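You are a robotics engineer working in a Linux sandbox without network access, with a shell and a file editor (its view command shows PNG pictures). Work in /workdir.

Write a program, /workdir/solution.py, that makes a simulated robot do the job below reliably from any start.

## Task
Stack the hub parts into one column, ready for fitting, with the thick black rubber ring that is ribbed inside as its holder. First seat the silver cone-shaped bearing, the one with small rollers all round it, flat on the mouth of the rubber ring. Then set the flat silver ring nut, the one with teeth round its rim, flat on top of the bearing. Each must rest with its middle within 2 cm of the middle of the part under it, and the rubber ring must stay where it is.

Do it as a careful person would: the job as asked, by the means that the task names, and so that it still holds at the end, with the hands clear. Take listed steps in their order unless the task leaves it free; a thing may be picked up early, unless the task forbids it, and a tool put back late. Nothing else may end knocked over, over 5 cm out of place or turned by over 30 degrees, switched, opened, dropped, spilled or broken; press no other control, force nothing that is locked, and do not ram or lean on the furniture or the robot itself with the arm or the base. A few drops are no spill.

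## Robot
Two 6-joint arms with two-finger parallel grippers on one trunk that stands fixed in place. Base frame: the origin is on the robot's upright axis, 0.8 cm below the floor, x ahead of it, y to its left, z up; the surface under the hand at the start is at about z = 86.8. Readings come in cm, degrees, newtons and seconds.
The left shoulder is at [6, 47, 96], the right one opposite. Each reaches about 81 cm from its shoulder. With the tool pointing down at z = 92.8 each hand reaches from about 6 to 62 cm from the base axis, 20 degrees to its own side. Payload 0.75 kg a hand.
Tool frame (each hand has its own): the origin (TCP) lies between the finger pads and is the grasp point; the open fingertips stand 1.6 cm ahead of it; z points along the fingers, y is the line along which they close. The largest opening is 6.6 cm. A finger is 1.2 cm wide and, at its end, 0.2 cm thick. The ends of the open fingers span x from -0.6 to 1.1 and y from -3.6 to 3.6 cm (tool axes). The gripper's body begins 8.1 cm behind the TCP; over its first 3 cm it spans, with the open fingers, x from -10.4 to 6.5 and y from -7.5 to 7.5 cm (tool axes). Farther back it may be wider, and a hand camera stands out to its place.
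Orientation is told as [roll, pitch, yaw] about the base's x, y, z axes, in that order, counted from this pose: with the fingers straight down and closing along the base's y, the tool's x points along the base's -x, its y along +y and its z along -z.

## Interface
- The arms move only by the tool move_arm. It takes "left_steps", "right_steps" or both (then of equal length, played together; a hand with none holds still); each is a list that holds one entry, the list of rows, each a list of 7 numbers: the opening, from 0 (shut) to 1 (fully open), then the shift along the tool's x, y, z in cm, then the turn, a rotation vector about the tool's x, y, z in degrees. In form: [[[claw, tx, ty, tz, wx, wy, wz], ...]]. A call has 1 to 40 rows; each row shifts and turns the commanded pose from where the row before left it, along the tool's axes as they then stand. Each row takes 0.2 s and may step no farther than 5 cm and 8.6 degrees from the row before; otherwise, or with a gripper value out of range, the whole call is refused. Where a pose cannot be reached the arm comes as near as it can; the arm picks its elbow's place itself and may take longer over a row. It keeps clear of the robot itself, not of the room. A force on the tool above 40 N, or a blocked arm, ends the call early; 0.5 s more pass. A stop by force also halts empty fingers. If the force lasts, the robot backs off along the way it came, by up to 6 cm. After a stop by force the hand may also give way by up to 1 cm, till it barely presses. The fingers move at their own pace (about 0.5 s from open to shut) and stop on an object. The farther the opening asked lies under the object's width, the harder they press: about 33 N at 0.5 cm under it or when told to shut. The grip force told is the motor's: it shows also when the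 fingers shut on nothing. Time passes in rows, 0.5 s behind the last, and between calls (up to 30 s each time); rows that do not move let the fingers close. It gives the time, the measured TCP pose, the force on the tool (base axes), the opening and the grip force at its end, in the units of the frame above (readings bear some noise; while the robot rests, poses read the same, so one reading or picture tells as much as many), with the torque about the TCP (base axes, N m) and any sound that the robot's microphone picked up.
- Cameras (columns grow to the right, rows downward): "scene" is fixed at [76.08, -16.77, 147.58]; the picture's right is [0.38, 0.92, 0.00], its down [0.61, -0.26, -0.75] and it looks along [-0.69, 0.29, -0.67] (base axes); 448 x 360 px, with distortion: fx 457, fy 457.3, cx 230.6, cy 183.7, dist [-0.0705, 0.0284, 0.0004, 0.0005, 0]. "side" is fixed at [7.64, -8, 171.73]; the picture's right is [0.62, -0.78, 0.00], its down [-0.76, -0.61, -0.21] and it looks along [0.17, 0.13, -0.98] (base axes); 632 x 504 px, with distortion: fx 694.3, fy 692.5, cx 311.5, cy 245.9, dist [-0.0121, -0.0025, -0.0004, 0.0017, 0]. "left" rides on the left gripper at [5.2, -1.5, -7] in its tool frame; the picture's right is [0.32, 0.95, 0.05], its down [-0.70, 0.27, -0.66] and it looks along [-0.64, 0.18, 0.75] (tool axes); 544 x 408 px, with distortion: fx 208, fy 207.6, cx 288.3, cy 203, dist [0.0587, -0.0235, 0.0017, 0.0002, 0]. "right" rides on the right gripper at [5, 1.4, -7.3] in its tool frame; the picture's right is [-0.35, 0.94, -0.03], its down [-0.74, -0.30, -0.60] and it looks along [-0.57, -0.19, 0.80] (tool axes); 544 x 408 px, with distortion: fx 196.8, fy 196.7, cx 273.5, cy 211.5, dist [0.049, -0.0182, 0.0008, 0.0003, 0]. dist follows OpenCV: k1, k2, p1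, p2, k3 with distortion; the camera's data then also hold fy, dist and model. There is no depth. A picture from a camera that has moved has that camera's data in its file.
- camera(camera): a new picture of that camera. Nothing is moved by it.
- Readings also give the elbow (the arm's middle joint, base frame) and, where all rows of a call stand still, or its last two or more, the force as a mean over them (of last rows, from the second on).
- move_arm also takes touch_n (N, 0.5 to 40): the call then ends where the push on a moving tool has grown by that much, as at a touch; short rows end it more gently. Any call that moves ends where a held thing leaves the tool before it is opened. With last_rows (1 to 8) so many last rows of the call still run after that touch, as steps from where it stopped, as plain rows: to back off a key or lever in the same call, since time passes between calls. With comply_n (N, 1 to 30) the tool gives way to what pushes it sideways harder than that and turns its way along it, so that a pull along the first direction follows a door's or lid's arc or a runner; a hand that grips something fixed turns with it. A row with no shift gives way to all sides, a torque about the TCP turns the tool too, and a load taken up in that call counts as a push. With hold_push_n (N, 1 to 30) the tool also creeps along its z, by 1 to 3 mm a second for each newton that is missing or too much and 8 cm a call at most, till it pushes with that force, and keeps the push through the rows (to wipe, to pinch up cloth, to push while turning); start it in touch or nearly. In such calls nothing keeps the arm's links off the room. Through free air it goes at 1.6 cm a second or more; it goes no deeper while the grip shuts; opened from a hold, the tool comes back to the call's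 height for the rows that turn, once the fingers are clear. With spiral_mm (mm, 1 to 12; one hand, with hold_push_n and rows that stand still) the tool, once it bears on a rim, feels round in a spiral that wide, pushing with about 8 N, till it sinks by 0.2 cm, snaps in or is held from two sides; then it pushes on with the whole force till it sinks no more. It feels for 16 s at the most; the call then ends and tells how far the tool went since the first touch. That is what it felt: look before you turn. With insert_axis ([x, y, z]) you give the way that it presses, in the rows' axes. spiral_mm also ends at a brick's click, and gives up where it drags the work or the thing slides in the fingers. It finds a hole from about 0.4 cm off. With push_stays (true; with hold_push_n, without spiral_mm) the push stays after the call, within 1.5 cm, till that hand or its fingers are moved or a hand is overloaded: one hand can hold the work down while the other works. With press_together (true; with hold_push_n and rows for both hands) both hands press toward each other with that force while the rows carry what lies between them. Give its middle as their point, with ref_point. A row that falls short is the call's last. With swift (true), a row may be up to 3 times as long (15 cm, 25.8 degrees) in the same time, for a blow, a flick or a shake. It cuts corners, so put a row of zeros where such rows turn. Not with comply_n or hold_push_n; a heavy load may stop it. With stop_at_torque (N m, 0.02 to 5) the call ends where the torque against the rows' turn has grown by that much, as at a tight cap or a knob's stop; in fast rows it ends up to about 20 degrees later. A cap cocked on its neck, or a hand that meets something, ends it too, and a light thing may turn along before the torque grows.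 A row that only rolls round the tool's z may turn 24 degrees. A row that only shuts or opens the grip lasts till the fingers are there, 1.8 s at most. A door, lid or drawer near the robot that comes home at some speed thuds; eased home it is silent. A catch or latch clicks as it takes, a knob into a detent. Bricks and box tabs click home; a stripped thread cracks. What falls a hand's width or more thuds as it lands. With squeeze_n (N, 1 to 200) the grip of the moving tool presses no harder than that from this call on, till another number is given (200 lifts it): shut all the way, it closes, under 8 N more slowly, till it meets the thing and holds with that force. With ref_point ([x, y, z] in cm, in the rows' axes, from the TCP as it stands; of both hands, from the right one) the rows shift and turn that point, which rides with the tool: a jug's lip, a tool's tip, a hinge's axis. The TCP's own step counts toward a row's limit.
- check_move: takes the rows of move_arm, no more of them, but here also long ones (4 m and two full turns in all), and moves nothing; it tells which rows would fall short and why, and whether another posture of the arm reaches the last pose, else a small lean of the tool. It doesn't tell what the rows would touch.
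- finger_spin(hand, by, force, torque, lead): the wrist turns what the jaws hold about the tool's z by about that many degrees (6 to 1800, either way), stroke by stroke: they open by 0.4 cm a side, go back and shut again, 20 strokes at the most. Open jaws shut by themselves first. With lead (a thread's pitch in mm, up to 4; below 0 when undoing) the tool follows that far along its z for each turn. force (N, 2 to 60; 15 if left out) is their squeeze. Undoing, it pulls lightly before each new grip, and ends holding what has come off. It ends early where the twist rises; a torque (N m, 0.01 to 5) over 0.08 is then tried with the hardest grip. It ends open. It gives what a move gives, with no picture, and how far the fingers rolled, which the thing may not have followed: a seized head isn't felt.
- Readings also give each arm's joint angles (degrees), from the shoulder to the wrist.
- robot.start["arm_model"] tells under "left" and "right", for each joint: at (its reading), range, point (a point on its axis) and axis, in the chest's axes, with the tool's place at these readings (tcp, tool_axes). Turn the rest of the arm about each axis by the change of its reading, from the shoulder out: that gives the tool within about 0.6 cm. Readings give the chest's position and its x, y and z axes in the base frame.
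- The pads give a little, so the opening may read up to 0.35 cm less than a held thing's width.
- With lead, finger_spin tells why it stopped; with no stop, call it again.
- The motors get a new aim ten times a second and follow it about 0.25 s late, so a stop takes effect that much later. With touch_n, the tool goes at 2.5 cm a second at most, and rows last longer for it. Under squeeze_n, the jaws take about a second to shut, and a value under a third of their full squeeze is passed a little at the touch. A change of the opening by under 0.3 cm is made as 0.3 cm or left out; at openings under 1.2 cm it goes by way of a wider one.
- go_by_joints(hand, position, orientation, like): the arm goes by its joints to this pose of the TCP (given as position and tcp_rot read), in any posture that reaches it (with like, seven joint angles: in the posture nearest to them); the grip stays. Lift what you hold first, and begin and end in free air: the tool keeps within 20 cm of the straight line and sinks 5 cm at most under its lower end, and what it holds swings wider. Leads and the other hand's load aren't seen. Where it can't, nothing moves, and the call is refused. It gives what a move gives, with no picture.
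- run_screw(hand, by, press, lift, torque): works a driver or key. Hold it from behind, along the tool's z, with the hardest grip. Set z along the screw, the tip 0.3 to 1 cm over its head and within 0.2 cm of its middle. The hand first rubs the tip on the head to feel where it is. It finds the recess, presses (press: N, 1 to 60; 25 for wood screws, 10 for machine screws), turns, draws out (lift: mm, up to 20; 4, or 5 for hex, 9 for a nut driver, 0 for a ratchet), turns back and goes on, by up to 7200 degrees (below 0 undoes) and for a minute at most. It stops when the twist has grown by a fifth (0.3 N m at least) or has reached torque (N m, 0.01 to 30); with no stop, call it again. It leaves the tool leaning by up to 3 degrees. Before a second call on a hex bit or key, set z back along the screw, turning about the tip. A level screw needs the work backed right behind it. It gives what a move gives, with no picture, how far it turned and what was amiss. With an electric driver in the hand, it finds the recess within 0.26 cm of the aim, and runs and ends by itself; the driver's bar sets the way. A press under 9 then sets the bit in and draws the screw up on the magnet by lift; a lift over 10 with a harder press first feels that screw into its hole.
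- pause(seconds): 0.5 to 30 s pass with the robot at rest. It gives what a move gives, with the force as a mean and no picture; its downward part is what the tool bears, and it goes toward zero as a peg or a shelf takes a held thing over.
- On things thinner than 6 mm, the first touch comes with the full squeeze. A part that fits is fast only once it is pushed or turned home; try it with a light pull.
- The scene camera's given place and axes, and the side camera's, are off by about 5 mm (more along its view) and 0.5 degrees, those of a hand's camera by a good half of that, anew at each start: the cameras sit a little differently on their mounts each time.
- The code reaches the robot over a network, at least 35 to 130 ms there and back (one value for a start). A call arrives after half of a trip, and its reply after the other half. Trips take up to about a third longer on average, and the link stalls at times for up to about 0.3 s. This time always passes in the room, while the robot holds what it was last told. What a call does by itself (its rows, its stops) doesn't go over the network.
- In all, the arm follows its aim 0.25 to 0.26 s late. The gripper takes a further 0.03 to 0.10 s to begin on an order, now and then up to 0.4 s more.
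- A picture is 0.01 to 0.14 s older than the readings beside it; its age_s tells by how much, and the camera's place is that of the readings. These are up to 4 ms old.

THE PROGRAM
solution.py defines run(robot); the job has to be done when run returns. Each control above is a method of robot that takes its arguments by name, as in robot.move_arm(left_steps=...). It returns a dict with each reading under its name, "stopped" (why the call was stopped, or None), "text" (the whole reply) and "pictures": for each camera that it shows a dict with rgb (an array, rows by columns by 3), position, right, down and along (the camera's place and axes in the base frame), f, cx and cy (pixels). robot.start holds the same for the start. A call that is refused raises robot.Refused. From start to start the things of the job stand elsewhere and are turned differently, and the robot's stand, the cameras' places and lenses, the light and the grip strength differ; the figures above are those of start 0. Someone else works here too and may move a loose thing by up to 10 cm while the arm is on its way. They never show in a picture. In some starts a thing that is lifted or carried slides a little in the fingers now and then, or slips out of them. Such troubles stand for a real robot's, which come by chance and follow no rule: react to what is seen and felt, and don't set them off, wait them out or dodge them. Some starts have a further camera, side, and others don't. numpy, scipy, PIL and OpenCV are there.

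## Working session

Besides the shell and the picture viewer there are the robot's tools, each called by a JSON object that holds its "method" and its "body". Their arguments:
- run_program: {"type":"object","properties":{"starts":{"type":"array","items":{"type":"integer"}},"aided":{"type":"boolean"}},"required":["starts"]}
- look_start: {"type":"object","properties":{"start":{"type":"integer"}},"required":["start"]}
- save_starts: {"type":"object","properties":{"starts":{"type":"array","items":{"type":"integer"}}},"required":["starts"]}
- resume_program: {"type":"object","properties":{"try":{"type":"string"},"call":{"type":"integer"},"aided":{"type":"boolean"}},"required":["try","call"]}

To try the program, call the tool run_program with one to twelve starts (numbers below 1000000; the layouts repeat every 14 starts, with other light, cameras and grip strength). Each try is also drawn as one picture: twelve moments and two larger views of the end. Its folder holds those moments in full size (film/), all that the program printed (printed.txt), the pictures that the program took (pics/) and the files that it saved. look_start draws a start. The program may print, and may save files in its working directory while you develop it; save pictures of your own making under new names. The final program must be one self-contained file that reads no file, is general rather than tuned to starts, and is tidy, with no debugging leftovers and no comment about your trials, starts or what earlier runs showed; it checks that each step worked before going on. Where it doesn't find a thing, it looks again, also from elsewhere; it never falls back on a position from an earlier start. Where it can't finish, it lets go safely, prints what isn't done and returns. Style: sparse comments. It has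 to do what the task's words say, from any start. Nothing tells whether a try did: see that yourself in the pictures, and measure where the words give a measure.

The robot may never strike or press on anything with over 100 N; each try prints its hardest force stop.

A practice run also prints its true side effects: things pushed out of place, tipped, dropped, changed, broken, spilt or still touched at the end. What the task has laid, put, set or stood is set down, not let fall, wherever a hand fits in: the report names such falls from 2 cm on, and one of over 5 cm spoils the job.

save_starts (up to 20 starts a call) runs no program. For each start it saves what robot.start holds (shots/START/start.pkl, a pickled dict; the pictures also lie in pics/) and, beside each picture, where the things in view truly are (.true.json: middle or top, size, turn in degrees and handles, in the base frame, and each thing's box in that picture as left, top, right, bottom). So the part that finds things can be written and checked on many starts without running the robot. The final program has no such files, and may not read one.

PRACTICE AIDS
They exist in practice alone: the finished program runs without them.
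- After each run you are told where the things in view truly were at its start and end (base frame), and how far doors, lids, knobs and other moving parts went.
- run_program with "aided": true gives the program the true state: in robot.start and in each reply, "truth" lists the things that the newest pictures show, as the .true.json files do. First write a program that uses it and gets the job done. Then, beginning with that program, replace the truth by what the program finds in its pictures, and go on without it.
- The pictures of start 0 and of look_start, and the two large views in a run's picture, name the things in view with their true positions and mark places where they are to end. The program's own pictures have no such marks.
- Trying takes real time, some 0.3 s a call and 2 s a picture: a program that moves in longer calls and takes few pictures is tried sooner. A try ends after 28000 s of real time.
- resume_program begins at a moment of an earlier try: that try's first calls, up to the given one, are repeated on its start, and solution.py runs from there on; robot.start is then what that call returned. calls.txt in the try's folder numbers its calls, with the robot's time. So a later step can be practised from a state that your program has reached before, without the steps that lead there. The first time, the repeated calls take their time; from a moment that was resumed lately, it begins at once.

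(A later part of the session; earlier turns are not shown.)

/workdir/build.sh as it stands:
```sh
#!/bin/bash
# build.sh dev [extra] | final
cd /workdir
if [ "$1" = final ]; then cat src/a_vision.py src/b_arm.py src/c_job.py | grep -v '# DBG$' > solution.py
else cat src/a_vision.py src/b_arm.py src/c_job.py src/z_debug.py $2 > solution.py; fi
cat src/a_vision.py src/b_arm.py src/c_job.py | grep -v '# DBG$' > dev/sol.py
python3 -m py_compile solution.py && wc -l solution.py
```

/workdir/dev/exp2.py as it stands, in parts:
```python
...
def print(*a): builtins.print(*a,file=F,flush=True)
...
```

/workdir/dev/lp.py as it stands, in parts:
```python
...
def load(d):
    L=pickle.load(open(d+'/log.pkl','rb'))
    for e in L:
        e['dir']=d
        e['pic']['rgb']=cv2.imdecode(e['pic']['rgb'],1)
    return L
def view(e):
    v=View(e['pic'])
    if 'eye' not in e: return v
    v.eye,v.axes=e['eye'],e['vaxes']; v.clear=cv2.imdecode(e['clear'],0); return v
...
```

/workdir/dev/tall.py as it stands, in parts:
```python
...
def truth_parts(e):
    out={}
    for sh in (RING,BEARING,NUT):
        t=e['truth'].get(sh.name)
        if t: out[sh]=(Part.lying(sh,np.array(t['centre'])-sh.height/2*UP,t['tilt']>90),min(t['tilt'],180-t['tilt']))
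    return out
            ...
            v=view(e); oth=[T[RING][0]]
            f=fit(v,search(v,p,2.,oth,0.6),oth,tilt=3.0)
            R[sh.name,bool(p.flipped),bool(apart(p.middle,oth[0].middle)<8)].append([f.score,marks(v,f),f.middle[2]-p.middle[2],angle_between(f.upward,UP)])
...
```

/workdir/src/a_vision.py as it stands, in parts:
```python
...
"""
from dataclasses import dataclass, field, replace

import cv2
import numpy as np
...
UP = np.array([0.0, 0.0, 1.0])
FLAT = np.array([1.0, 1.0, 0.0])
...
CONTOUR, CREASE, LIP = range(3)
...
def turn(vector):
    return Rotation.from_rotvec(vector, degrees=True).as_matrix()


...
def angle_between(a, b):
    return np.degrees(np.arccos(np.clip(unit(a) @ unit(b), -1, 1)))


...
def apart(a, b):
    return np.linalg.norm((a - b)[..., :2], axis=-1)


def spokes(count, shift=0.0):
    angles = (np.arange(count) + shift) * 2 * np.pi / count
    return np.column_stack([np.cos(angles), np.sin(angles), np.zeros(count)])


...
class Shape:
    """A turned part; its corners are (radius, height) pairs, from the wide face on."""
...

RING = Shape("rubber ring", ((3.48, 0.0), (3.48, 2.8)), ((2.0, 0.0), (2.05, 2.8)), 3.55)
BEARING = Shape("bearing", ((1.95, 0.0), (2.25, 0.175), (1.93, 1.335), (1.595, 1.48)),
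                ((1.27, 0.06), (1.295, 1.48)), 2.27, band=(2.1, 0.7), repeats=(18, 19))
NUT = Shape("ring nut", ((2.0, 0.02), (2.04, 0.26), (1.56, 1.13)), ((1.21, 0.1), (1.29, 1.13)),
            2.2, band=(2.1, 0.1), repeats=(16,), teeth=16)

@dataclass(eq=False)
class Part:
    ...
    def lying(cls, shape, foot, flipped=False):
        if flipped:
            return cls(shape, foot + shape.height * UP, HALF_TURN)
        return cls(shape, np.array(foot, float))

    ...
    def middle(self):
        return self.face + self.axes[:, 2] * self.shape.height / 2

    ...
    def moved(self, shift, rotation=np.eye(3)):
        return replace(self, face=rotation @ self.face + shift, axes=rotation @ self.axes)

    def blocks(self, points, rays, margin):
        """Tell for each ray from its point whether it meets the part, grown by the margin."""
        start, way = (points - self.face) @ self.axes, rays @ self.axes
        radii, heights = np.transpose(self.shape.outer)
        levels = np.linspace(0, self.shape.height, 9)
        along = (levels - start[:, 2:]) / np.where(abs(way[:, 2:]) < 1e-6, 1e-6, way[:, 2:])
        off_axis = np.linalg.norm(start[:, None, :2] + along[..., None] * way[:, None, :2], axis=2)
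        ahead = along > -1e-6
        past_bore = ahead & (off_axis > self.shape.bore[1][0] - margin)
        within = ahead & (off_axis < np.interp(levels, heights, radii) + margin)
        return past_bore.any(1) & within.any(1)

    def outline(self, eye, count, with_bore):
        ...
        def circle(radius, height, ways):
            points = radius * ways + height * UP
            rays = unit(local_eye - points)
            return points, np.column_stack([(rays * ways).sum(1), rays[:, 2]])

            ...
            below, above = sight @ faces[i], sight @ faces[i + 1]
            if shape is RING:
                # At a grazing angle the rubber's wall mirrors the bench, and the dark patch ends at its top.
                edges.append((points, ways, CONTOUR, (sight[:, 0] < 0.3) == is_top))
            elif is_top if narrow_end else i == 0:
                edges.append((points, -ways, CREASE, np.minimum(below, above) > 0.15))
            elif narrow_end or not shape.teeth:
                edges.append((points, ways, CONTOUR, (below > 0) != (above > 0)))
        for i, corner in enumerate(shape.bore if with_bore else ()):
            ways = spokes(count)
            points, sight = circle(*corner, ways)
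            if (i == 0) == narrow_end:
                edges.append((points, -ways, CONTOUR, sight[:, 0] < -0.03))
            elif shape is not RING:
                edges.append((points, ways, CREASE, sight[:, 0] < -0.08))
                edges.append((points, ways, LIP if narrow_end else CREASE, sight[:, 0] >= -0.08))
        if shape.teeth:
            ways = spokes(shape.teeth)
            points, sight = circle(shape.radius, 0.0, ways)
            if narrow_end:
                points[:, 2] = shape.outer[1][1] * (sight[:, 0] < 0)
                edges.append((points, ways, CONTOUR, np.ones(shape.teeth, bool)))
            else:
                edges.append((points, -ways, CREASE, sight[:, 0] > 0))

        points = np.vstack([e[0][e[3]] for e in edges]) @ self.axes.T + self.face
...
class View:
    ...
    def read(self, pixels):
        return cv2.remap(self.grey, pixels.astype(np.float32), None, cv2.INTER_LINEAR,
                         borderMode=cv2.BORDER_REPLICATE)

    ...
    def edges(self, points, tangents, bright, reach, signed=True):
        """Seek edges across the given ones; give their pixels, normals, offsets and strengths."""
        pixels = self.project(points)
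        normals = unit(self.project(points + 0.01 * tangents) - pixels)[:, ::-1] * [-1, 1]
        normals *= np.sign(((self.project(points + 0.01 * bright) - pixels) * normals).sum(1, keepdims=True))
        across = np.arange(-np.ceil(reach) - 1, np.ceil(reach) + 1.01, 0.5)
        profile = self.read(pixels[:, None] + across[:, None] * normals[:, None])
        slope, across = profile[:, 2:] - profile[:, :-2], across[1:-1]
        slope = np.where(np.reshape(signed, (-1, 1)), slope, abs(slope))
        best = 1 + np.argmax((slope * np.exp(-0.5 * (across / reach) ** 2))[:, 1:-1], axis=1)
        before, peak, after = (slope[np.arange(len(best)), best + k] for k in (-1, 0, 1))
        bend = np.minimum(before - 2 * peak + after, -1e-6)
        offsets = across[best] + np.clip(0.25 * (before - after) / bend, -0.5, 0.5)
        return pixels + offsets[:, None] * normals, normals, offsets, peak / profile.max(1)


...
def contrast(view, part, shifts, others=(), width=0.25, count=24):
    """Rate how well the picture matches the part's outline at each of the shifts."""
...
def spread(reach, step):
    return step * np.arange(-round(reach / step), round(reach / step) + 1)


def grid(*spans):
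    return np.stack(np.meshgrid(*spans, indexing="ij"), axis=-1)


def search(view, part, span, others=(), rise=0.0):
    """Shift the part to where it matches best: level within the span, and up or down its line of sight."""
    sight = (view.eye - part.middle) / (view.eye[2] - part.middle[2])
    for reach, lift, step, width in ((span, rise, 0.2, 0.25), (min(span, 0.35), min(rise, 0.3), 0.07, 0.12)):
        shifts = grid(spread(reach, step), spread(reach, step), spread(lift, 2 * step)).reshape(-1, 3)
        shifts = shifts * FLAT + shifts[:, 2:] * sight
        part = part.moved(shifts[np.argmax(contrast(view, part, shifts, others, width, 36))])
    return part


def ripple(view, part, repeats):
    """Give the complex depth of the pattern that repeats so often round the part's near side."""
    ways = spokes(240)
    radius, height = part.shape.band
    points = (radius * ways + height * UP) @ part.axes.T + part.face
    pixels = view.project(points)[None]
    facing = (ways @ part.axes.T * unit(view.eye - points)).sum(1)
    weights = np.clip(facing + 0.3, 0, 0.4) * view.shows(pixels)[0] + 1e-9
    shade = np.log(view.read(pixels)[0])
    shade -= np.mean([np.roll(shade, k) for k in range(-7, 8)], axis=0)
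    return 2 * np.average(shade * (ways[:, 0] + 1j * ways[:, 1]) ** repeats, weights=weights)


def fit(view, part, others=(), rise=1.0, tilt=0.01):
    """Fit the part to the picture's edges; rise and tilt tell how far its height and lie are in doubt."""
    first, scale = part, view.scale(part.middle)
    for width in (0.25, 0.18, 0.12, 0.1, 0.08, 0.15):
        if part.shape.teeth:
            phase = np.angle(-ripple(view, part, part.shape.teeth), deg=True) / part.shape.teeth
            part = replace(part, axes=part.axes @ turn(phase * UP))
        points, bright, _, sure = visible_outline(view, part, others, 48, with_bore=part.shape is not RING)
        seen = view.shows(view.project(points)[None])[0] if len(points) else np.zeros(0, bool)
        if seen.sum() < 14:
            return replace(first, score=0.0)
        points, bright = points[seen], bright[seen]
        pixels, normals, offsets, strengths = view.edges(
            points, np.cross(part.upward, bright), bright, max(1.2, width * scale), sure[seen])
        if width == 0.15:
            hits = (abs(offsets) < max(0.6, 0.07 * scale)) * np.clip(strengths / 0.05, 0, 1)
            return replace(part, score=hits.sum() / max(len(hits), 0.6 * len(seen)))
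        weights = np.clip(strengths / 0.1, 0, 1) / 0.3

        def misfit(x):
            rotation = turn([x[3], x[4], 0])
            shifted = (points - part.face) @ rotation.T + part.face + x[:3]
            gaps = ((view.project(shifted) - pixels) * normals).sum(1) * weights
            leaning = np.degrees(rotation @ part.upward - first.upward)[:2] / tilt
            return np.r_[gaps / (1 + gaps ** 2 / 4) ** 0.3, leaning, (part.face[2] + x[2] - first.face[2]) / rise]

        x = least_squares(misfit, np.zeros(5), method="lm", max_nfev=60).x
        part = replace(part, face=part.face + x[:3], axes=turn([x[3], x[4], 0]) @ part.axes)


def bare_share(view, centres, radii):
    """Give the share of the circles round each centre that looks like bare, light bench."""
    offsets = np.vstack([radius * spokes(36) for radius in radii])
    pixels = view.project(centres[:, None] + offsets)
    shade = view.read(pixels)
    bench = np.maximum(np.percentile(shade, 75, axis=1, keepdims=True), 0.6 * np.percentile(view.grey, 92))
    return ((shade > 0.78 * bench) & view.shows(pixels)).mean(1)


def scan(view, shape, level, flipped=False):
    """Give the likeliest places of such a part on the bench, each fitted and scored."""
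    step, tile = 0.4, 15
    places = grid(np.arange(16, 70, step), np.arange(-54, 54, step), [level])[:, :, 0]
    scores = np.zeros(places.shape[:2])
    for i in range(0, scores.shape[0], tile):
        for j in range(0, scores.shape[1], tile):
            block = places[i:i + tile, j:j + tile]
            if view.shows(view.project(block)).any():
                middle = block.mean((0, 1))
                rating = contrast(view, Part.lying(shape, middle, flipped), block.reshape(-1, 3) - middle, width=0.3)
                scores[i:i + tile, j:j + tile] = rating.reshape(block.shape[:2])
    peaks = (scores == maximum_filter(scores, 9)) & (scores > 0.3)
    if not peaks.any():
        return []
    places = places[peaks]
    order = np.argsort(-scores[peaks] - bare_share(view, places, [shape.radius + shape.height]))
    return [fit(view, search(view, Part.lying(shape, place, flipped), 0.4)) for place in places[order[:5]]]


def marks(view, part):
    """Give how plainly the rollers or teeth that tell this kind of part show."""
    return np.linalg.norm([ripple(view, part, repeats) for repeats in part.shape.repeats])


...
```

View /workdir/dev/p.png

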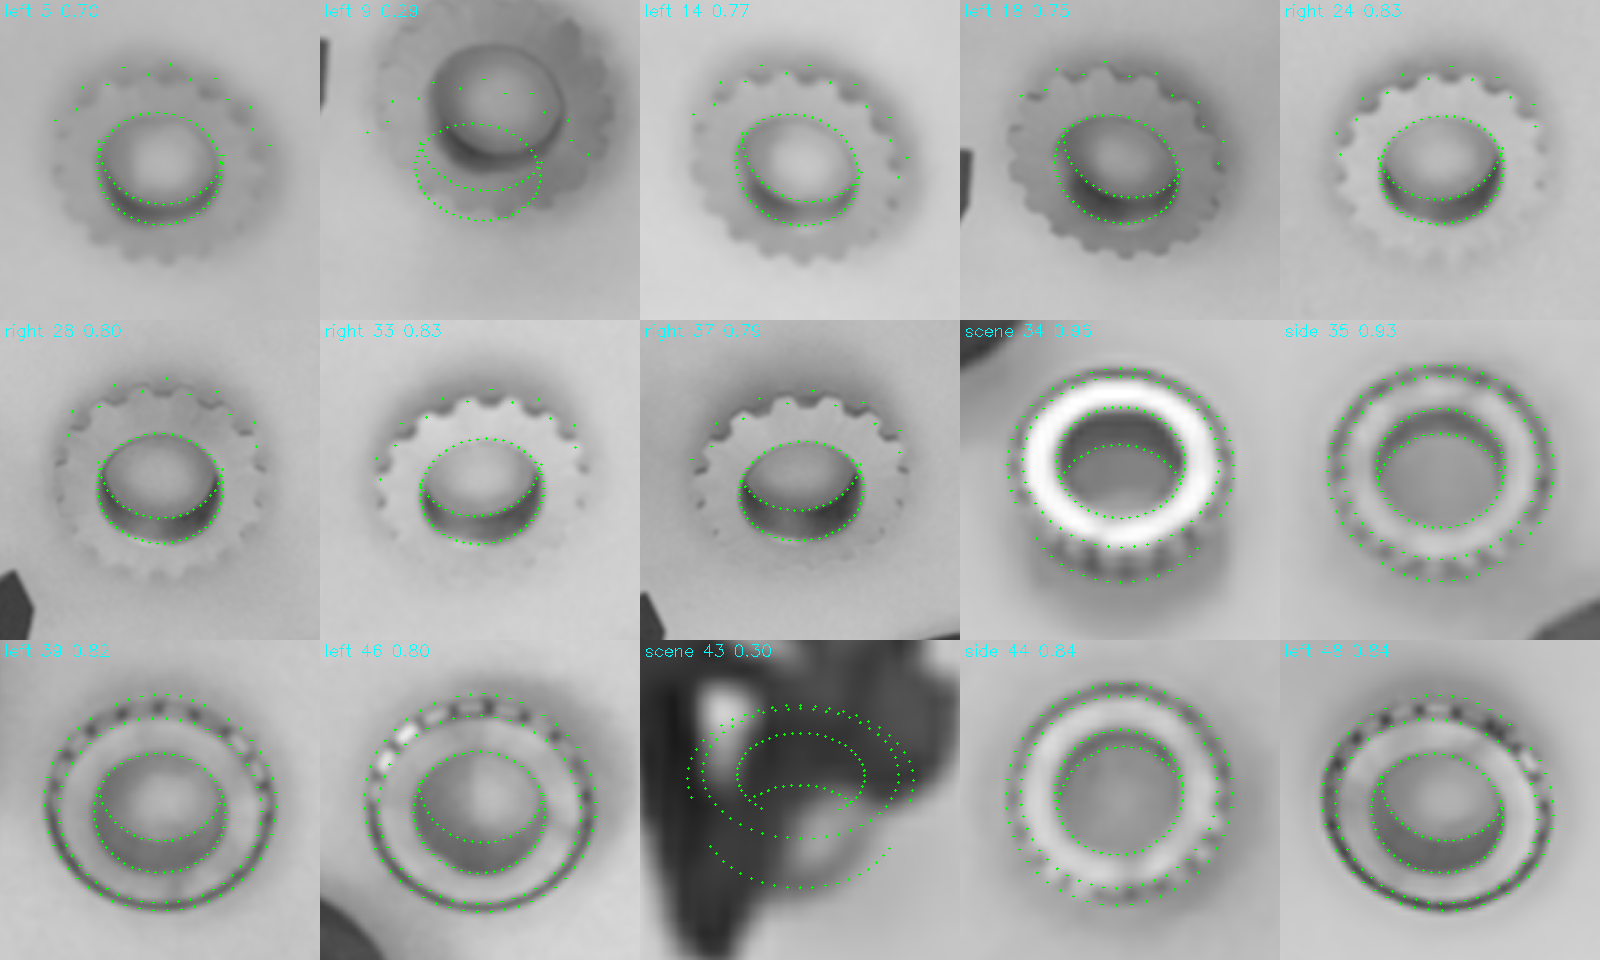

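```bash
cd /workdir && python3 - <<'E'
p='src/a_vision.py'; s=open(p).read()
s=s.replace("((1.21, 0.1), (1.29, 1.13))","((1.27, 0.03), (1.29, 1.13))")
s=s.replace('''            phase = np.angle(-ripple(view, part, part.shape.teeth), deg=True) / part.shape.teeth
            part = replace(part, axes=part.axes @ turn(phase * UP))
''','''            phase = np.angle(ripple(view, part, part.shape.teeth) * (1 if part.flipped else -1), deg=True)
            part = replace(part, axes=part.axes @ turn(phase / part.shape.teeth * UP))
''')
old=s[s.index("def search("):s.index("def ripple(")]
new='''def search(view, part, span, others=(), rise=0.0, count=1):
    """Give the part shifted to where it matches best: level within the span, and along its line of sight."""
    sight = (view.eye - part.middle) / max(view.eye[2] - part.middle[2], 3.0)

    def ranked(guess, reach, lift, step, width):
        offsets = grid(spread(reach, step), spread(reach, step), spread(lift, 2 * step)).reshape(-1, 3)
        shifts = offsets * FLAT + offsets[:, 2:] * sight
        order = np.argsort(-contrast(view, guess, shifts, others, width, 36))
        while len(order):
            yield guess.moved(shifts[order[0]])
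            order = order[apart(offsets[order], offsets[order[0]]) > 0.5]

    return [next(ranked(rough, 0.3, min(rise, 0.3), 0.07, 0.12))
            for rough in islice(ranked(part, span, rise, 0.2, 0.25), count)]


'''
s=s.replace(old,new)
s=s.replace("from dataclasses import dataclass, field, replace\n","from dataclasses import dataclass, field, replace\nfrom itertools import islice\n")
s=s.replace('''def bare_share(''','''def best(parts):
    return max(parts, key=lambda part: part.score)


def locate(view, part, span, others=(), rise=0.6, tilt=3.0):
    """Find the part within the span of where it is thought to be."""
    guesses = [part] + search(view, part, span, others, rise, 3)
    return best(fit(view, guess, others, max(rise, 0.01), tilt) for guess in guesses)


def bare_share(''')
s=s.replace("return [fit(view, search(view, Part.lying(shape, place, flipped), 0.4)) for place in places[order[:5]]]","return [fit(view, *search(view, Part.lying(shape, place, flipped), 0.4)) for place in places[order[:5]]]")
s=s.replace('''        best = 1 + np.argmax((slope * np.exp(-0.5 * (across / reach) ** 2))[:, 1:-1], axis=1)
        before, peak, after = (slope[np.arange(len(best)), best + k] for k in (-1, 0, 1))''','''        steepest = 1 + np.argmax((slope * np.exp(-0.5 * (across / reach) ** 2))[:, 1:-1], axis=1)
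        before, peak, after = (slope[np.arange(len(points)), steepest + k] for k in (-1, 0, 1))''').replace("across[best]","across[steepest]")
open(p,'w').write(s)
E
./build.sh dev; sed -i 's/f=fit(v,search(v,p,2.,oth,0.6),oth,tilt=3.0)/f=locate(v,p,2.,oth)/' dev/tall.py; time python3 dev/tall.py
```

```text
1006 solution.py
('bearing', False, False) 109 [[0.9, 0.93, 0.96, 0.99], [0.19, 0.24, 0.3, 0.41], [-0.22, -0.05, 0.07, 0.35], [0.03, 0.27, 0.58, 5.66]]
('ring nut', False, False) 125 [[0.73, 0.83, 0.93, 0.99], [0.16, 0.23, 0.31, 0.47], [-0.2, -0.09, 0.12, 0.78], [0.04, 0.22, 0.84, 6.56]]
('ring nut', True, False) 17 [[0.72, 0.75, 0.85, 0.95], [0.01, 0.03, 0.06, 0.21], [-0.44, -0.43, -0.15, 0.29], [0.15, 0.58, 2.3, 8.11]]
('bearing', False, True) 30 [[0.83, 0.85, 0.89, 0.97], [0.21, 0.23, 0.3, 0.4], [-0.12, -0.08, 0.06, 0.33], [0.21, 0.26, 0.44, 1.07]]
('bearing', True, True) 4 [[0.81, 0.81, 0.86, 0.93], [0.09, 0.09, 0.13, 0.19], [0.02, 0.05, 0.13, 0.19], [0.66, 0.69, 0.83, 1.63]]
('bearing', True, False) 5 [[0.78, 0.81, 0.85, 0.93], [0.07, 0.08, 0.17, 0.3], [0.11, 0.13, 0.17, 0.2], [0.31, 0.42, 0.94, 1.55]]
('ring nut', False, True) 2 [[0.9, 0.9, 0.92, 0.93], [0.26, 0.26, 0.27, 0.29], [0.64, 0.65, 0.68, 0.71], [0.23, 0.29, 0.55, 0.87]]
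real	0m44.111s
user	0m43.655s
sys	0m1.155s
```

```bash
cd /workdir && python3 - <<'E'
p='src/a_vision.py'; s=open(p).read()
old=s[s.index("        for i, corner in enumerate(shape.bore"):s.index("        if shape.teeth:\n            ways")]
new='''        if with_bore:
            ways = spokes(count)
            throat, mouth = shape.bore[1::2] if narrow_end else shape.bore[2::-2]
            points, sight = circle(*throat, ways)
            edges.append((points, -ways, CONTOUR, sight[:, 0] < -0.03))
            if shape is not RING:
                points, sight = circle(*mouth, ways)
                edges.append((points, ways, CREASE, sight[:, 0] < -0.08))
                edges.append((points, ways, LIP if narrow_end else CREASE, sight[:, 0] >= -0.08))
'''
s=s.replace(old,new)
old=s[s.index('RING = Shape('):s.index("@dataclass(eq=False)")]
new='''RING = Shape("rubber ring", radius=3.55,
             outer=((3.48, 0.0), (3.48, 2.8)),
             bore=((2.05, 0.0), (2.0, 0.05), (2.0, 2.75), (2.05, 2.8)))
BEARING = Shape("bearing", radius=2.27, band=(2.1, 0.7), repeats=(18, 19),
                outer=((1.95, 0.0), (2.25, 0.175), (1.93, 1.335), (1.595, 1.48)),
                bore=((1.27, 0.0), (1.21, 0.175), (1.23, 1.38), (1.295, 1.48)))
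NUT = Shape("ring nut", radius=2.2, band=(2.1, 0.1), repeats=(16,), teeth=16,
            outer=((2.0, 0.02), (2.04, 0.26), (1.56, 1.13)),
            bore=((1.26, 0.0), (1.21, 0.1), (1.21, 1.03), (1.29, 1.13)))


'''
s=s.replace(old,new).replace("self.shape.bore[1][0] - margin","self.shape.bore[-1][0] - margin")
open(p,'w').write(s)
E
./build.sh dev; python3 dev/tall.py
cat > dev/tstack.py <<'E'
import sys; sys.path.insert(0,'dev')
from tall import *
rows=collections.defaultdict(list)
for d in sorted(glob.glob('runs/00[89]_*')):
    k=0
    for e in load(d):
        if '_inspect' not in e['tags'][:2]: continue
        k+=1
        T=truth_parts(e); v=view(e)
        ring=locate(v,T[RING][0],2.4,tilt=0.01); dd=ring.face-T[RING][0].face
        on=[sh for sh in (BEARING,NUT) if sh in T and apart(T[sh][0].middle,T[RING][0].middle)<3]
        b0=Part.lying(BEARING,ring.top)
        res=[]
        for sh,fl,base in ((BEARING,0,[ring]),(NUT,0,[ring,b0]),(NUT,0,[ring]),(BEARING,1,[ring]),(NUT,1,[ring,b0])):
            f=locate(v,Part.lying(sh,base[-1].top,fl),1.8,base,rise=0.0,tilt=2.)
            res+=[f.score]
            if len(res)<3: 
                if sh is BEARING: m=marks(v,f); fb=f
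                else: fn=f
        f=fb if len(on)==1 else fn
        rows[len(on)].append(res+[m,apart(f.middle-dd,T[on[-1]][0].middle),angle_between(f.upward,UP),(k-1)%4,ring.score])
for k,r in rows.items():
    r=np.array(r); print('on',k,len(r))
    for j in range(4):
        q=r[r[:,8]==j]; print(' view',j,'min',q.min(0),'\n        max',q.max(0),'margin',np.sort(q[:,k-1]-np.delete(q[:,:5],k-1,1).max(1))[:3])
E
python3 dev/tstack.py
```

```text
1011 solution.py
('bearing', False, False) 109 [[0.9, 0.94, 0.97, 0.99], [0.19, 0.24, 0.3, 0.4], [-0.22, -0.04, 0.08, 0.34], [0.04, 0.18, 0.4, 5.76]]
('ring nut', False, False) 125 [[0.75, 0.83, 0.93, 0.98], [0.17, 0.23, 0.31, 0.47], [-0.19, -0.09, 0.13, 0.78], [0.05, 0.14, 0.48, 6.65]]
('ring nut', True, False) 17 [[0.71, 0.75, 0.8, 0.9], [0.01, 0.01, 0.04, 0.13], [-0.5, -0.4, -0.14, 0.37], [0.37, 0.48, 3.74, 9.56]]
('bearing', False, True) 30 [[0.84, 0.86, 0.9, 0.97], [0.21, 0.23, 0.3, 0.39], [-0.11, -0.08, 0.07, 0.34], [0.02, 0.09, 0.28, 0.94]]
('bearing', True, True) 4 [[0.81, 0.82, 0.86, 0.93], [0.09, 0.09, 0.13, 0.2], [-0.0, 0.03, 0.11, 0.16], [0.28, 0.3, 0.47, 0.72]]
('bearing', True, False) 5 [[0.76, 0.79, 0.85, 0.89], [0.07, 0.09, 0.19, 0.32], [0.09, 0.11, 0.14, 0.16], [0.13, 0.25, 0.56, 0.85]]
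('ring nut', False, True) 2 [[0.92, 0.92, 0.93, 0.95], [0.26, 0.26, 0.27, 0.29], [0.65, 0.66, 0.69, 0.72], [0.09, 0.18, 0.52, 0.96]]
on 1 64
 view 0 min [0.73 0.41 0.54 0.53 0.44 0.16 0.   0.15 0.   0.8 ] 
        max [0.9  0.63 0.7  0.71 0.73 0.43 0.13 3.83 0.   1.  ] margin [0.03 0.07 0.11]
 view 1 min [0.73 0.5  0.49 0.55 0.51 0.13 0.01 0.18 1.   0.9 ] 
        max [0.91 0.66 0.7  0.68 0.8  0.41 0.15 4.47 1.   1.  ] margin [0.04 0.04 0.05]
 view 2 min [0.67 0.52 0.56 0.48 0.51 0.13 0.01 0.11 2.   0.8 ] 
        max [0.83 0.71 0.72 0.66 0.74 0.36 0.14 3.41 2.   1.  ] margin [0.01 0.02 0.03]
 view 3 min [0.6  0.51 0.44 0.46 0.58 0.23 0.02 0.1  3.   0.73] 
        max [0.88 0.69 0.7  0.61 0.77 0.37 0.18 2.96 3.   0.96] margin [-0.06 -0.02  0.03]
on 2 28
 view 0 min [0.42 0.48 0.43 0.34 0.62 0.03 0.02 0.31 0.   0.72] 
        max [ 0.9   0.87  0.64  0.6   0.82  0.34  1.95 14.04  0.    1.  ] margin [-0.41 -0.05 -0.04]
 view 1 min [0.41 0.63 0.42 0.35 0.68 0.01 0.01 0.3  1.   0.7 ] 
        max [0.83 0.85 0.58 0.57 0.81 0.27 2.3  8.25 1.   1.  ] margin [-0.16 -0.05 -0.03]
 view 2 min [0.48 0.57 0.44 0.34 0.61 0.02 0.01 0.26 2.   0.69] 
        max [0.86 0.81 0.7  0.64 0.81 0.25 2.51 5.75 2.   0.91] margin [-0.29 -0.07 -0.01]
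 view 3 min [0.36 0.59 0.46 0.3  0.5  0.02 0.02 2.45 3.   0.63] 
        max [0.86 0.66 0.65 0.55 0.64 0.27 2.85 8.05 3.   0.74] margin [-0.26 -0.02  0.  ]
```

```bash
cd /workdir && ls && wc -l src/* && cat build.sh && cat src/a_vision.py
```

```text
__pycache__
build.sh
dev
pics
runs
shots
solution.py
src
start0
  391 src/a_vision.py
  209 src/b_arm.py
  326 src/c_job.py
   85 src/z_debug.py
 1011 total
#!/bin/bash
# build.sh dev [extra] | final
cd /workdir
if [ "$1" = final ]; then cat src/a_vision.py src/b_arm.py src/c_job.py | grep -v '# DBG$' > solution.py
else cat src/a_vision.py src/b_arm.py src/c_job.py src/z_debug.py $2 > solution.py; fi
cat src/a_vision.py src/b_arm.py src/c_job.py | grep -v '# DBG$' > dev/sol.py
python3 -m py_compile solution.py && wc -l solution.py
"""Stack the taper bearing on the rubber ring, then the toothed ring nut on the bearing.

Lengths are in cm and angles in degrees, in the robot's base frame unless noted.
"""
from dataclasses import dataclass, field, replace
from itertools import islice

import cv2
import numpy as np
from scipy.ndimage import maximum_filter
from scipy.optimize import least_squares
from scipy.spatial.transform import Rotation

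UP = np.array([0.0, 0.0, 1.0])
FLAT = np.array([1.0, 1.0, 0.0])
HALF_TURN = np.diag([-1.0, 1.0, -1.0])
# Kinds of edge: dark against the background, between two faces, and bright against the background.
CONTOUR, CREASE, LIP = range(3)
TIP_Z = 1.68
# A finger's outline as the hand camera sees it (tool axes, y counted from its pad).
FINGER_EDGES = np.array([
    [[1.505, 1.245, TIP_Z - 2.5], [0.98, 0.207, TIP_Z]],
    [[0.98, 0.0, TIP_Z], [0.015, 0.0, TIP_Z]],
    [[0.015, 0.0, TIP_Z], [-0.84, 0.225, TIP_Z - 2.5]],
])


def unit(v):
    return v / np.maximum(np.linalg.norm(v, axis=-1, keepdims=True), 1e-9)


def turn(vector):
    return Rotation.from_rotvec(vector, degrees=True).as_matrix()


def turn_vector(matrix):
    return Rotation.from_matrix(matrix).as_rotvec(degrees=True)


def angle_between(a, b):
    return np.degrees(np.arccos(np.clip(unit(a) @ unit(b), -1, 1)))


def turn_onto(a, b):
    return turn(unit(np.cross(a, b)) * angle_between(a, b))


def apart(a, b):
    return np.linalg.norm((a - b)[..., :2], axis=-1)


def spokes(count, shift=0.0):
    angles = (np.arange(count) + shift) * 2 * np.pi / count
    return np.column_stack([np.cos(angles), np.sin(angles), np.zeros(count)])


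@dataclass(frozen=True)
class Shape:
    """A turned part; its corners are (radius, height) pairs, from the wide face on."""
    name: str
    outer: tuple
    bore: tuple
    radius: float
    band: tuple = ()
    repeats: tuple = ()
    teeth: int = 0

    @property
    def height(self):
        return self.outer[-1][1]


RING = Shape("rubber ring", radius=3.55,
             outer=((3.48, 0.0), (3.48, 2.8)),
             bore=((2.05, 0.0), (2.0, 0.05), (2.0, 2.75), (2.05, 2.8)))
BEARING = Shape("bearing", radius=2.27, band=(2.1, 0.7), repeats=(18, 19),
                outer=((1.95, 0.0), (2.25, 0.175), (1.93, 1.335), (1.595, 1.48)),
                bore=((1.27, 0.0), (1.21, 0.175), (1.23, 1.38), (1.295, 1.48)))
NUT = Shape("ring nut", radius=2.2, band=(2.1, 0.1), repeats=(16,), teeth=16,
            outer=((2.0, 0.02), (2.04, 0.26), (1.56, 1.13)),
            bore=((1.26, 0.0), (1.21, 0.1), (1.21, 1.03), (1.29, 1.13)))


@dataclass(eq=False)
class Part:
    shape: Shape
    face: np.ndarray
    axes: np.ndarray = field(default_factory=lambda: np.eye(3))
    score: float = 0.0

    @classmethod
    def lying(cls, shape, foot, flipped=False):
        if flipped:
            return cls(shape, foot + shape.height * UP, HALF_TURN)
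        return cls(shape, np.array(foot, float))

    @property
    def flipped(self):
        return self.axes[2, 2] < 0

    @property
    def upward(self):
        return -self.axes[:, 2] if self.flipped else self.axes[:, 2]

    @property
    def middle(self):
        return self.face + self.axes[:, 2] * self.shape.height / 2

    @property
    def foot(self):
        return self.middle - self.upward * self.shape.height / 2

    @property
    def top(self):
        return self.middle + self.upward * self.shape.height / 2

    def moved(self, shift, rotation=np.eye(3)):
        return replace(self, face=rotation @ self.face + shift, axes=rotation @ self.axes)

    def blocks(self, points, rays, margin):
        """Tell for each ray from its point whether it meets the part, grown by the margin."""
        start, way = (points - self.face) @ self.axes, rays @ self.axes
        radii, heights = np.transpose(self.shape.outer)
        levels = np.linspace(0, self.shape.height, 9)
        along = (levels - start[:, 2:]) / np.where(abs(way[:, 2:]) < 1e-6, 1e-6, way[:, 2:])
        off_axis = np.linalg.norm(start[:, None, :2] + along[..., None] * way[:, None, :2], axis=2)
        ahead = along > -1e-6
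        past_bore = ahead & (off_axis > self.shape.bore[-1][0] - margin)
        within = ahead & (off_axis < np.interp(levels, heights, radii) + margin)
        return past_bore.any(1) & within.any(1)

    def outline(self, eye, count, with_bore):
        """Give the edge points in sight, the way to their bright side, and the kind of each edge."""
        shape, local_eye = self.shape, (eye - self.face) @ self.axes
        narrow_end = local_eye[2] > 0
        steps = np.diff(shape.outer, axis=0)
        faces = np.vstack([[0, -1], unit(steps[:, ::-1] * [1, -1]), [0, 1]])
        edges = []

        def circle(radius, height, ways):
            points = radius * ways + height * UP
            rays = unit(local_eye - points)
            return points, np.column_stack([(rays * ways).sum(1), rays[:, 2]])

        for i, corner in enumerate(shape.outer):
            is_top = i == len(shape.outer) - 1
            ways = spokes(shape.teeth, 0.5) if shape.teeth and not is_top else spokes(count)
            points, sight = circle(*corner, ways)
            below, above = sight @ faces[i], sight @ faces[i + 1]
            if shape is RING:
                # At a grazing angle the rubber's wall mirrors the bench, and the dark patch ends at its top.
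                edges.append((points, ways, CONTOUR, (sight[:, 0] < 0.3) == is_top))
            elif is_top if narrow_end else i == 0:
                edges.append((points, -ways, CREASE, np.minimum(below, above) > 0.15))
            elif narrow_end or not shape.teeth:
                edges.append((points, ways, CONTOUR, (below > 0) != (above > 0)))
        if with_bore:
            ways = spokes(count)
            throat, mouth = shape.bore[1::2] if narrow_end else shape.bore[2::-2]
            points, sight = circle(*throat, ways)
            edges.append((points, -ways, CONTOUR, sight[:, 0] < -0.03))
            if shape is not RING:
                points, sight = circle(*mouth, ways)
                edges.append((points, ways, CREASE, sight[:, 0] < -0.08))
                edges.append((points, ways, LIP if narrow_end else CREASE, sight[:, 0] >= -0.08))
        if shape.teeth:
            ways = spokes(shape.teeth)
            points, sight = circle(shape.radius, 0.0, ways)
            if narrow_end:
                points[:, 2] = shape.outer[1][1] * (sight[:, 0] < 0)
                edges.append((points, ways, CONTOUR, np.ones(shape.teeth, bool)))
            else:
                edges.append((points, -ways, CREASE, sight[:, 0] > 0))

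        points = np.vstack([e[0][e[3]] for e in edges]) @ self.axes.T + self.face
        bright = np.vstack([e[1][e[3]] for e in edges]) @ self.axes.T
        kinds = np.concatenate([np.full(e[3].sum(), e[2]) for e in edges])
        seen = ~self.blocks(points, eye - points, -0.03)
        return points[seen], bright[seen], kinds[seen]


class View:
    """An undistorted grey picture with its camera's place."""

    def __init__(self, picture):
        self.eye = np.array(picture["position"], float)
        u, _, v = np.linalg.svd([picture["right"], picture["down"], picture["along"]])
        self.axes = (u @ v).T
        self.focus = np.array([picture["f"], picture.get("fy", picture["f"])])
        self.centre = np.array([picture["cx"], picture["cy"]])
        lens = np.array([[self.focus[0], 0, self.centre[0]], [0, self.focus[1], self.centre[1]], [0, 0, 1]])
        grey = np.asarray(picture["rgb"], np.float32).mean(2)
        maps = cv2.initUndistortRectifyMap(lens, np.array(picture.get("dist", np.zeros(5)), float), None, lens,
                                           grey.shape[::-1], cv2.CV_32FC1)
        grey = cv2.remap(grey, *maps, cv2.INTER_CUBIC, borderMode=cv2.BORDER_REPLICATE)
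        self.grey = np.maximum(cv2.GaussianBlur(grey, (0, 0), 0.6), 0) + 5
        self.clear = cv2.remap(np.ones(grey.shape, np.uint8), *maps, cv2.INTER_NEAREST)

    def project(self, points):
        local = (points - self.eye) @ self.axes
        return local[..., :2] / np.maximum(local[..., 2:], 0.1) * self.focus + self.centre

    def scale(self, point):
        return self.focus[0] / max((point - self.eye) @ self.axes[:, 2], 3.0)

    def read(self, pixels):
        return cv2.remap(self.grey, pixels.astype(np.float32), None, cv2.INTER_LINEAR,
                         borderMode=cv2.BORDER_REPLICATE)

    def shows(self, pixels):
        return cv2.remap(self.clear, pixels.astype(np.float32), None, cv2.INTER_NEAREST) > 0

    def edges(self, points, tangents, bright, reach, signed=True):
        """Seek edges across the given ones; give their pixels, normals, offsets and strengths."""
        pixels = self.project(points)
        normals = unit(self.project(points + 0.01 * tangents) - pixels)[:, ::-1] * [-1, 1]
        normals *= np.sign(((self.project(points + 0.01 * bright) - pixels) * normals).sum(1, keepdims=True))
        across = np.arange(-np.ceil(reach) - 1, np.ceil(reach) + 1.01, 0.5)
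        profile = self.read(pixels[:, None] + across[:, None] * normals[:, None])
        slope, across = profile[:, 2:] - profile[:, :-2], across[1:-1]
        slope = np.where(np.reshape(signed, (-1, 1)), slope, abs(slope))
        steepest = 1 + np.argmax((slope * np.exp(-0.5 * (across / reach) ** 2))[:, 1:-1], axis=1)
        before, peak, after = (slope[np.arange(len(points)), steepest + k] for k in (-1, 0, 1))
        bend = np.minimum(before - 2 * peak + after, -1e-6)
        offsets = across[steepest] + np.clip(0.25 * (before - after) / bend, -0.5, 0.5)
        return pixels + offsets[:, None] * normals, normals, offsets, peak / profile.max(1)


def visible_outline(view, part, others, count, with_bore=True):
    """Give the part's edge points that show among the other parts, and for which the bright side is sure."""
    points, bright, kinds = part.outline(view.eye, count, with_bore)
    hidden, backed = np.zeros((2, len(points)), bool)
    rays = unit(view.eye - points)
    for other in others:
        if other.middle[2] > part.middle[2] - 0.5 or apart(other.middle, part.middle) > other.shape.radius:
            hidden |= other.blocks(points, rays, 0.25)
        backed |= other.blocks(points, -rays, 0.1)
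    seen = ~hidden & (backed | (kinds != LIP))
    sure = ~backed | (kinds != CONTOUR)
    return points[seen], bright[seen], kinds[seen] == CONTOUR, sure[seen]


def contrast(view, part, shifts, others=(), width=0.25, count=24):
    """Rate how well the picture matches the part's outline at each of the shifts."""
    points, bright, contour, sure = visible_outline(view, part, others, count)
    if len(points) < 8:
        return np.zeros(len(shifts))
    step = bright * np.where(contour | part.flipped, width, min(width, 0.15))[:, None]
    light, dark = (view.project(points + side * step + shifts[:, None]) for side in (1, -1))
    match = np.tanh(np.log(view.read(light) / view.read(dark)) / (0.7 if part.shape is RING else 0.2))
    worth = np.where((contour != part.flipped) | (width < 0.2), 1.0, 0.3)
    weights = view.shows(light) * view.shows(dark) * worth
    total = (np.where(sure, match, 0.7 * abs(match)) * weights).sum(1)
    return total / np.maximum(weights.sum(1), 0.65 * worth.sum() + 1)


def spread(reach, step):
    return step * np.arange(-round(reach / step), round(reach / step) + 1)


def grid(*spans):
    return np.stack(np.meshgrid(*spans, indexing="ij"), axis=-1)


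def search(view, part, span, others=(), rise=0.0, count=1):
    """Give the part shifted to where it matches best: level within the span, and along its line of sight."""
    sight = (view.eye - part.middle) / max(view.eye[2] - part.middle[2], 3.0)

    def ranked(guess, reach, lift, step, width):
        offsets = grid(spread(reach, step), spread(reach, step), spread(lift, 2 * step)).reshape(-1, 3)
        shifts = offsets * FLAT + offsets[:, 2:] * sight
        order = np.argsort(-contrast(view, guess, shifts, others, width, 36))
        while len(order):
            yield guess.moved(shifts[order[0]])
            order = order[apart(offsets[order], offsets[order[0]]) > 0.5]

    return [next(ranked(rough, 0.3, min(rise, 0.3), 0.07, 0.12))
            for rough in islice(ranked(part, span, rise, 0.2, 0.25), count)]


def ripple(view, part, repeats):
    """Give the complex depth of the pattern that repeats so often round the part's near side."""
    ways = spokes(240)
    radius, height = part.shape.band
    points = (radius * ways + height * UP) @ part.axes.T + part.face
    pixels = view.project(points)[None]
    facing = (ways @ part.axes.T * unit(view.eye - points)).sum(1)
    weights = np.clip(facing + 0.3, 0, 0.4) * view.shows(pixels)[0] + 1e-9
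    shade = np.log(view.read(pixels)[0])
    shade -= np.mean([np.roll(shade, k) for k in range(-7, 8)], axis=0)
    return 2 * np.average(shade * (ways[:, 0] + 1j * ways[:, 1]) ** repeats, weights=weights)


def fit(view, part, others=(), rise=1.0, tilt=0.01):
    """Fit the part to the picture's edges; rise and tilt tell how far its height and lie are in doubt."""
    first, scale = part, view.scale(part.middle)
    for width in (0.25, 0.18, 0.12, 0.1, 0.08, 0.15):
        if part.shape.teeth:
            phase = np.angle(ripple(view, part, part.shape.teeth) * (1 if part.flipped else -1), deg=True)
            part = replace(part, axes=part.axes @ turn(phase / part.shape.teeth * UP))
        points, bright, _, sure = visible_outline(view, part, others, 48, with_bore=part.shape is not RING)
        seen = view.shows(view.project(points)[None])[0] if len(points) else np.zeros(0, bool)
        if seen.sum() < 14:
            return replace(first, score=0.0)
        points, bright = points[seen], bright[seen]
        pixels, normals, offsets, strengths = view.edges(
            points, np.cross(part.upward, bright), bright, max(1.2, width * scale), sure[seen])
        if width == 0.15:
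            hits = (abs(offsets) < max(0.6, 0.07 * scale)) * np.clip(strengths / 0.05, 0, 1)
            return replace(part, score=hits.sum() / max(len(hits), 0.6 * len(seen)))
        weights = np.clip(strengths / 0.1, 0, 1) / 0.3

        def misfit(x):
            rotation = turn([x[3], x[4], 0])
            shifted = (points - part.face) @ rotation.T + part.face + x[:3]
            gaps = ((view.project(shifted) - pixels) * normals).sum(1) * weights
            leaning = np.degrees(rotation @ part.upward - first.upward)[:2] / tilt
            return np.r_[gaps / (1 + gaps ** 2 / 4) ** 0.3, leaning, (part.face[2] + x[2] - first.face[2]) / rise]

        x = least_squares(misfit, np.zeros(5), method="lm", max_nfev=60).x
        part = replace(part, face=part.face + x[:3], axes=turn([x[3], x[4], 0]) @ part.axes)


def best(parts):
    return max(parts, key=lambda part: part.score)


def locate(view, part, span, others=(), rise=0.6, tilt=3.0):
    """Find the part within the span of where it is thought to be."""
    guesses = [part] + search(view, part, span, others, rise, 3)
    return best(fit(view, guess, others, max(rise, 0.01), tilt) for guess in guesses)


def bare_share(view, centres, radii):
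    """Give the share of the circles round each centre that looks like bare, light bench."""
    offsets = np.vstack([radius * spokes(36) for radius in radii])
    pixels = view.project(centres[:, None] + offsets)
    shade = view.read(pixels)
    bench = np.maximum(np.percentile(shade, 75, axis=1, keepdims=True), 0.6 * np.percentile(view.grey, 92))
    return ((shade > 0.78 * bench) & view.shows(pixels)).mean(1)


def scan(view, shape, level, flipped=False):
    """Give the likeliest places of such a part on the bench, each fitted and scored."""
    step, tile = 0.4, 15
    places = grid(np.arange(16, 70, step), np.arange(-54, 54, step), [level])[:, :, 0]
    scores = np.zeros(places.shape[:2])
    for i in range(0, scores.shape[0], tile):
        for j in range(0, scores.shape[1], tile):
            block = places[i:i + tile, j:j + tile]
            if view.shows(view.project(block)).any():
                middle = block.mean((0, 1))
                rating = contrast(view, Part.lying(shape, middle, flipped), block.reshape(-1, 3) - middle, width=0.3)
                scores[i:i + tile, j:j + tile] = rating.reshape(block.shape[:2])
    peaks = (scores == maximum_filter(scores, 9)) & (scores > 0.3)
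    if not peaks.any():
        return []
    places = places[peaks]
    order = np.argsort(-scores[peaks] - bare_share(view, places, [shape.radius + shape.height]))
    return [fit(view, *search(view, Part.lying(shape, place, flipped), 0.4)) for place in places[order[:5]]]


def marks(view, part):
    """Give how plainly the rollers or teeth that tell this kind of part show."""
    return np.linalg.norm([ripple(view, part, repeats) for repeats in part.shape.repeats])


def finger_edges(opening):
    edges = FINGER_EDGES + [0, opening / 2, 0]
    return np.array([edges, edges * [1, -1, 1]])


def camera_error(view, opening):
    """Find from the fingers how far a hand camera, given in tool axes, sits off its place; also rate the match."""
    ends = finger_edges(opening).reshape(-1, 2, 3)
    spans = ends[:, 1] - ends[:, 0]
    points = (ends[:, :1] + np.linspace(0.15, 0.85, 8)[:, None] * spans[:, None]).reshape(-1, 3)
    tangents = np.repeat(unit(spans), 8, axis=0)
    bright = unit(np.cross(points - view.eye, tangents)) * np.sign(points[:, 1:2])
    side = np.arange(-0.6, 0.61, 0.12)
    shifts = grid(side, side, side).reshape(-1, 1, 3)
    light, dark = (view.read(view.project(points + gap * bright + shifts)) for gap in (0.12, -0.12))
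    shift = shifts[np.argmax(np.tanh(np.log(light / dark)).mean(1) - 0.05 * (shifts ** 2).sum((1, 2))), 0]
    for reach in (4, 2, 1.5):
        pixels, normals, offsets, strengths = view.edges(points + shift, tangents, bright, reach)
        strong = strengths > 0.15
        shift = least_squares(lambda x: np.r_[((view.project(points + x) - pixels) * normals).sum(1) * strong, x],
                              shift, loss="cauchy", f_scale=0.5).x
    return -shift, np.mean(strong & (abs(offsets) < 0.7))
```

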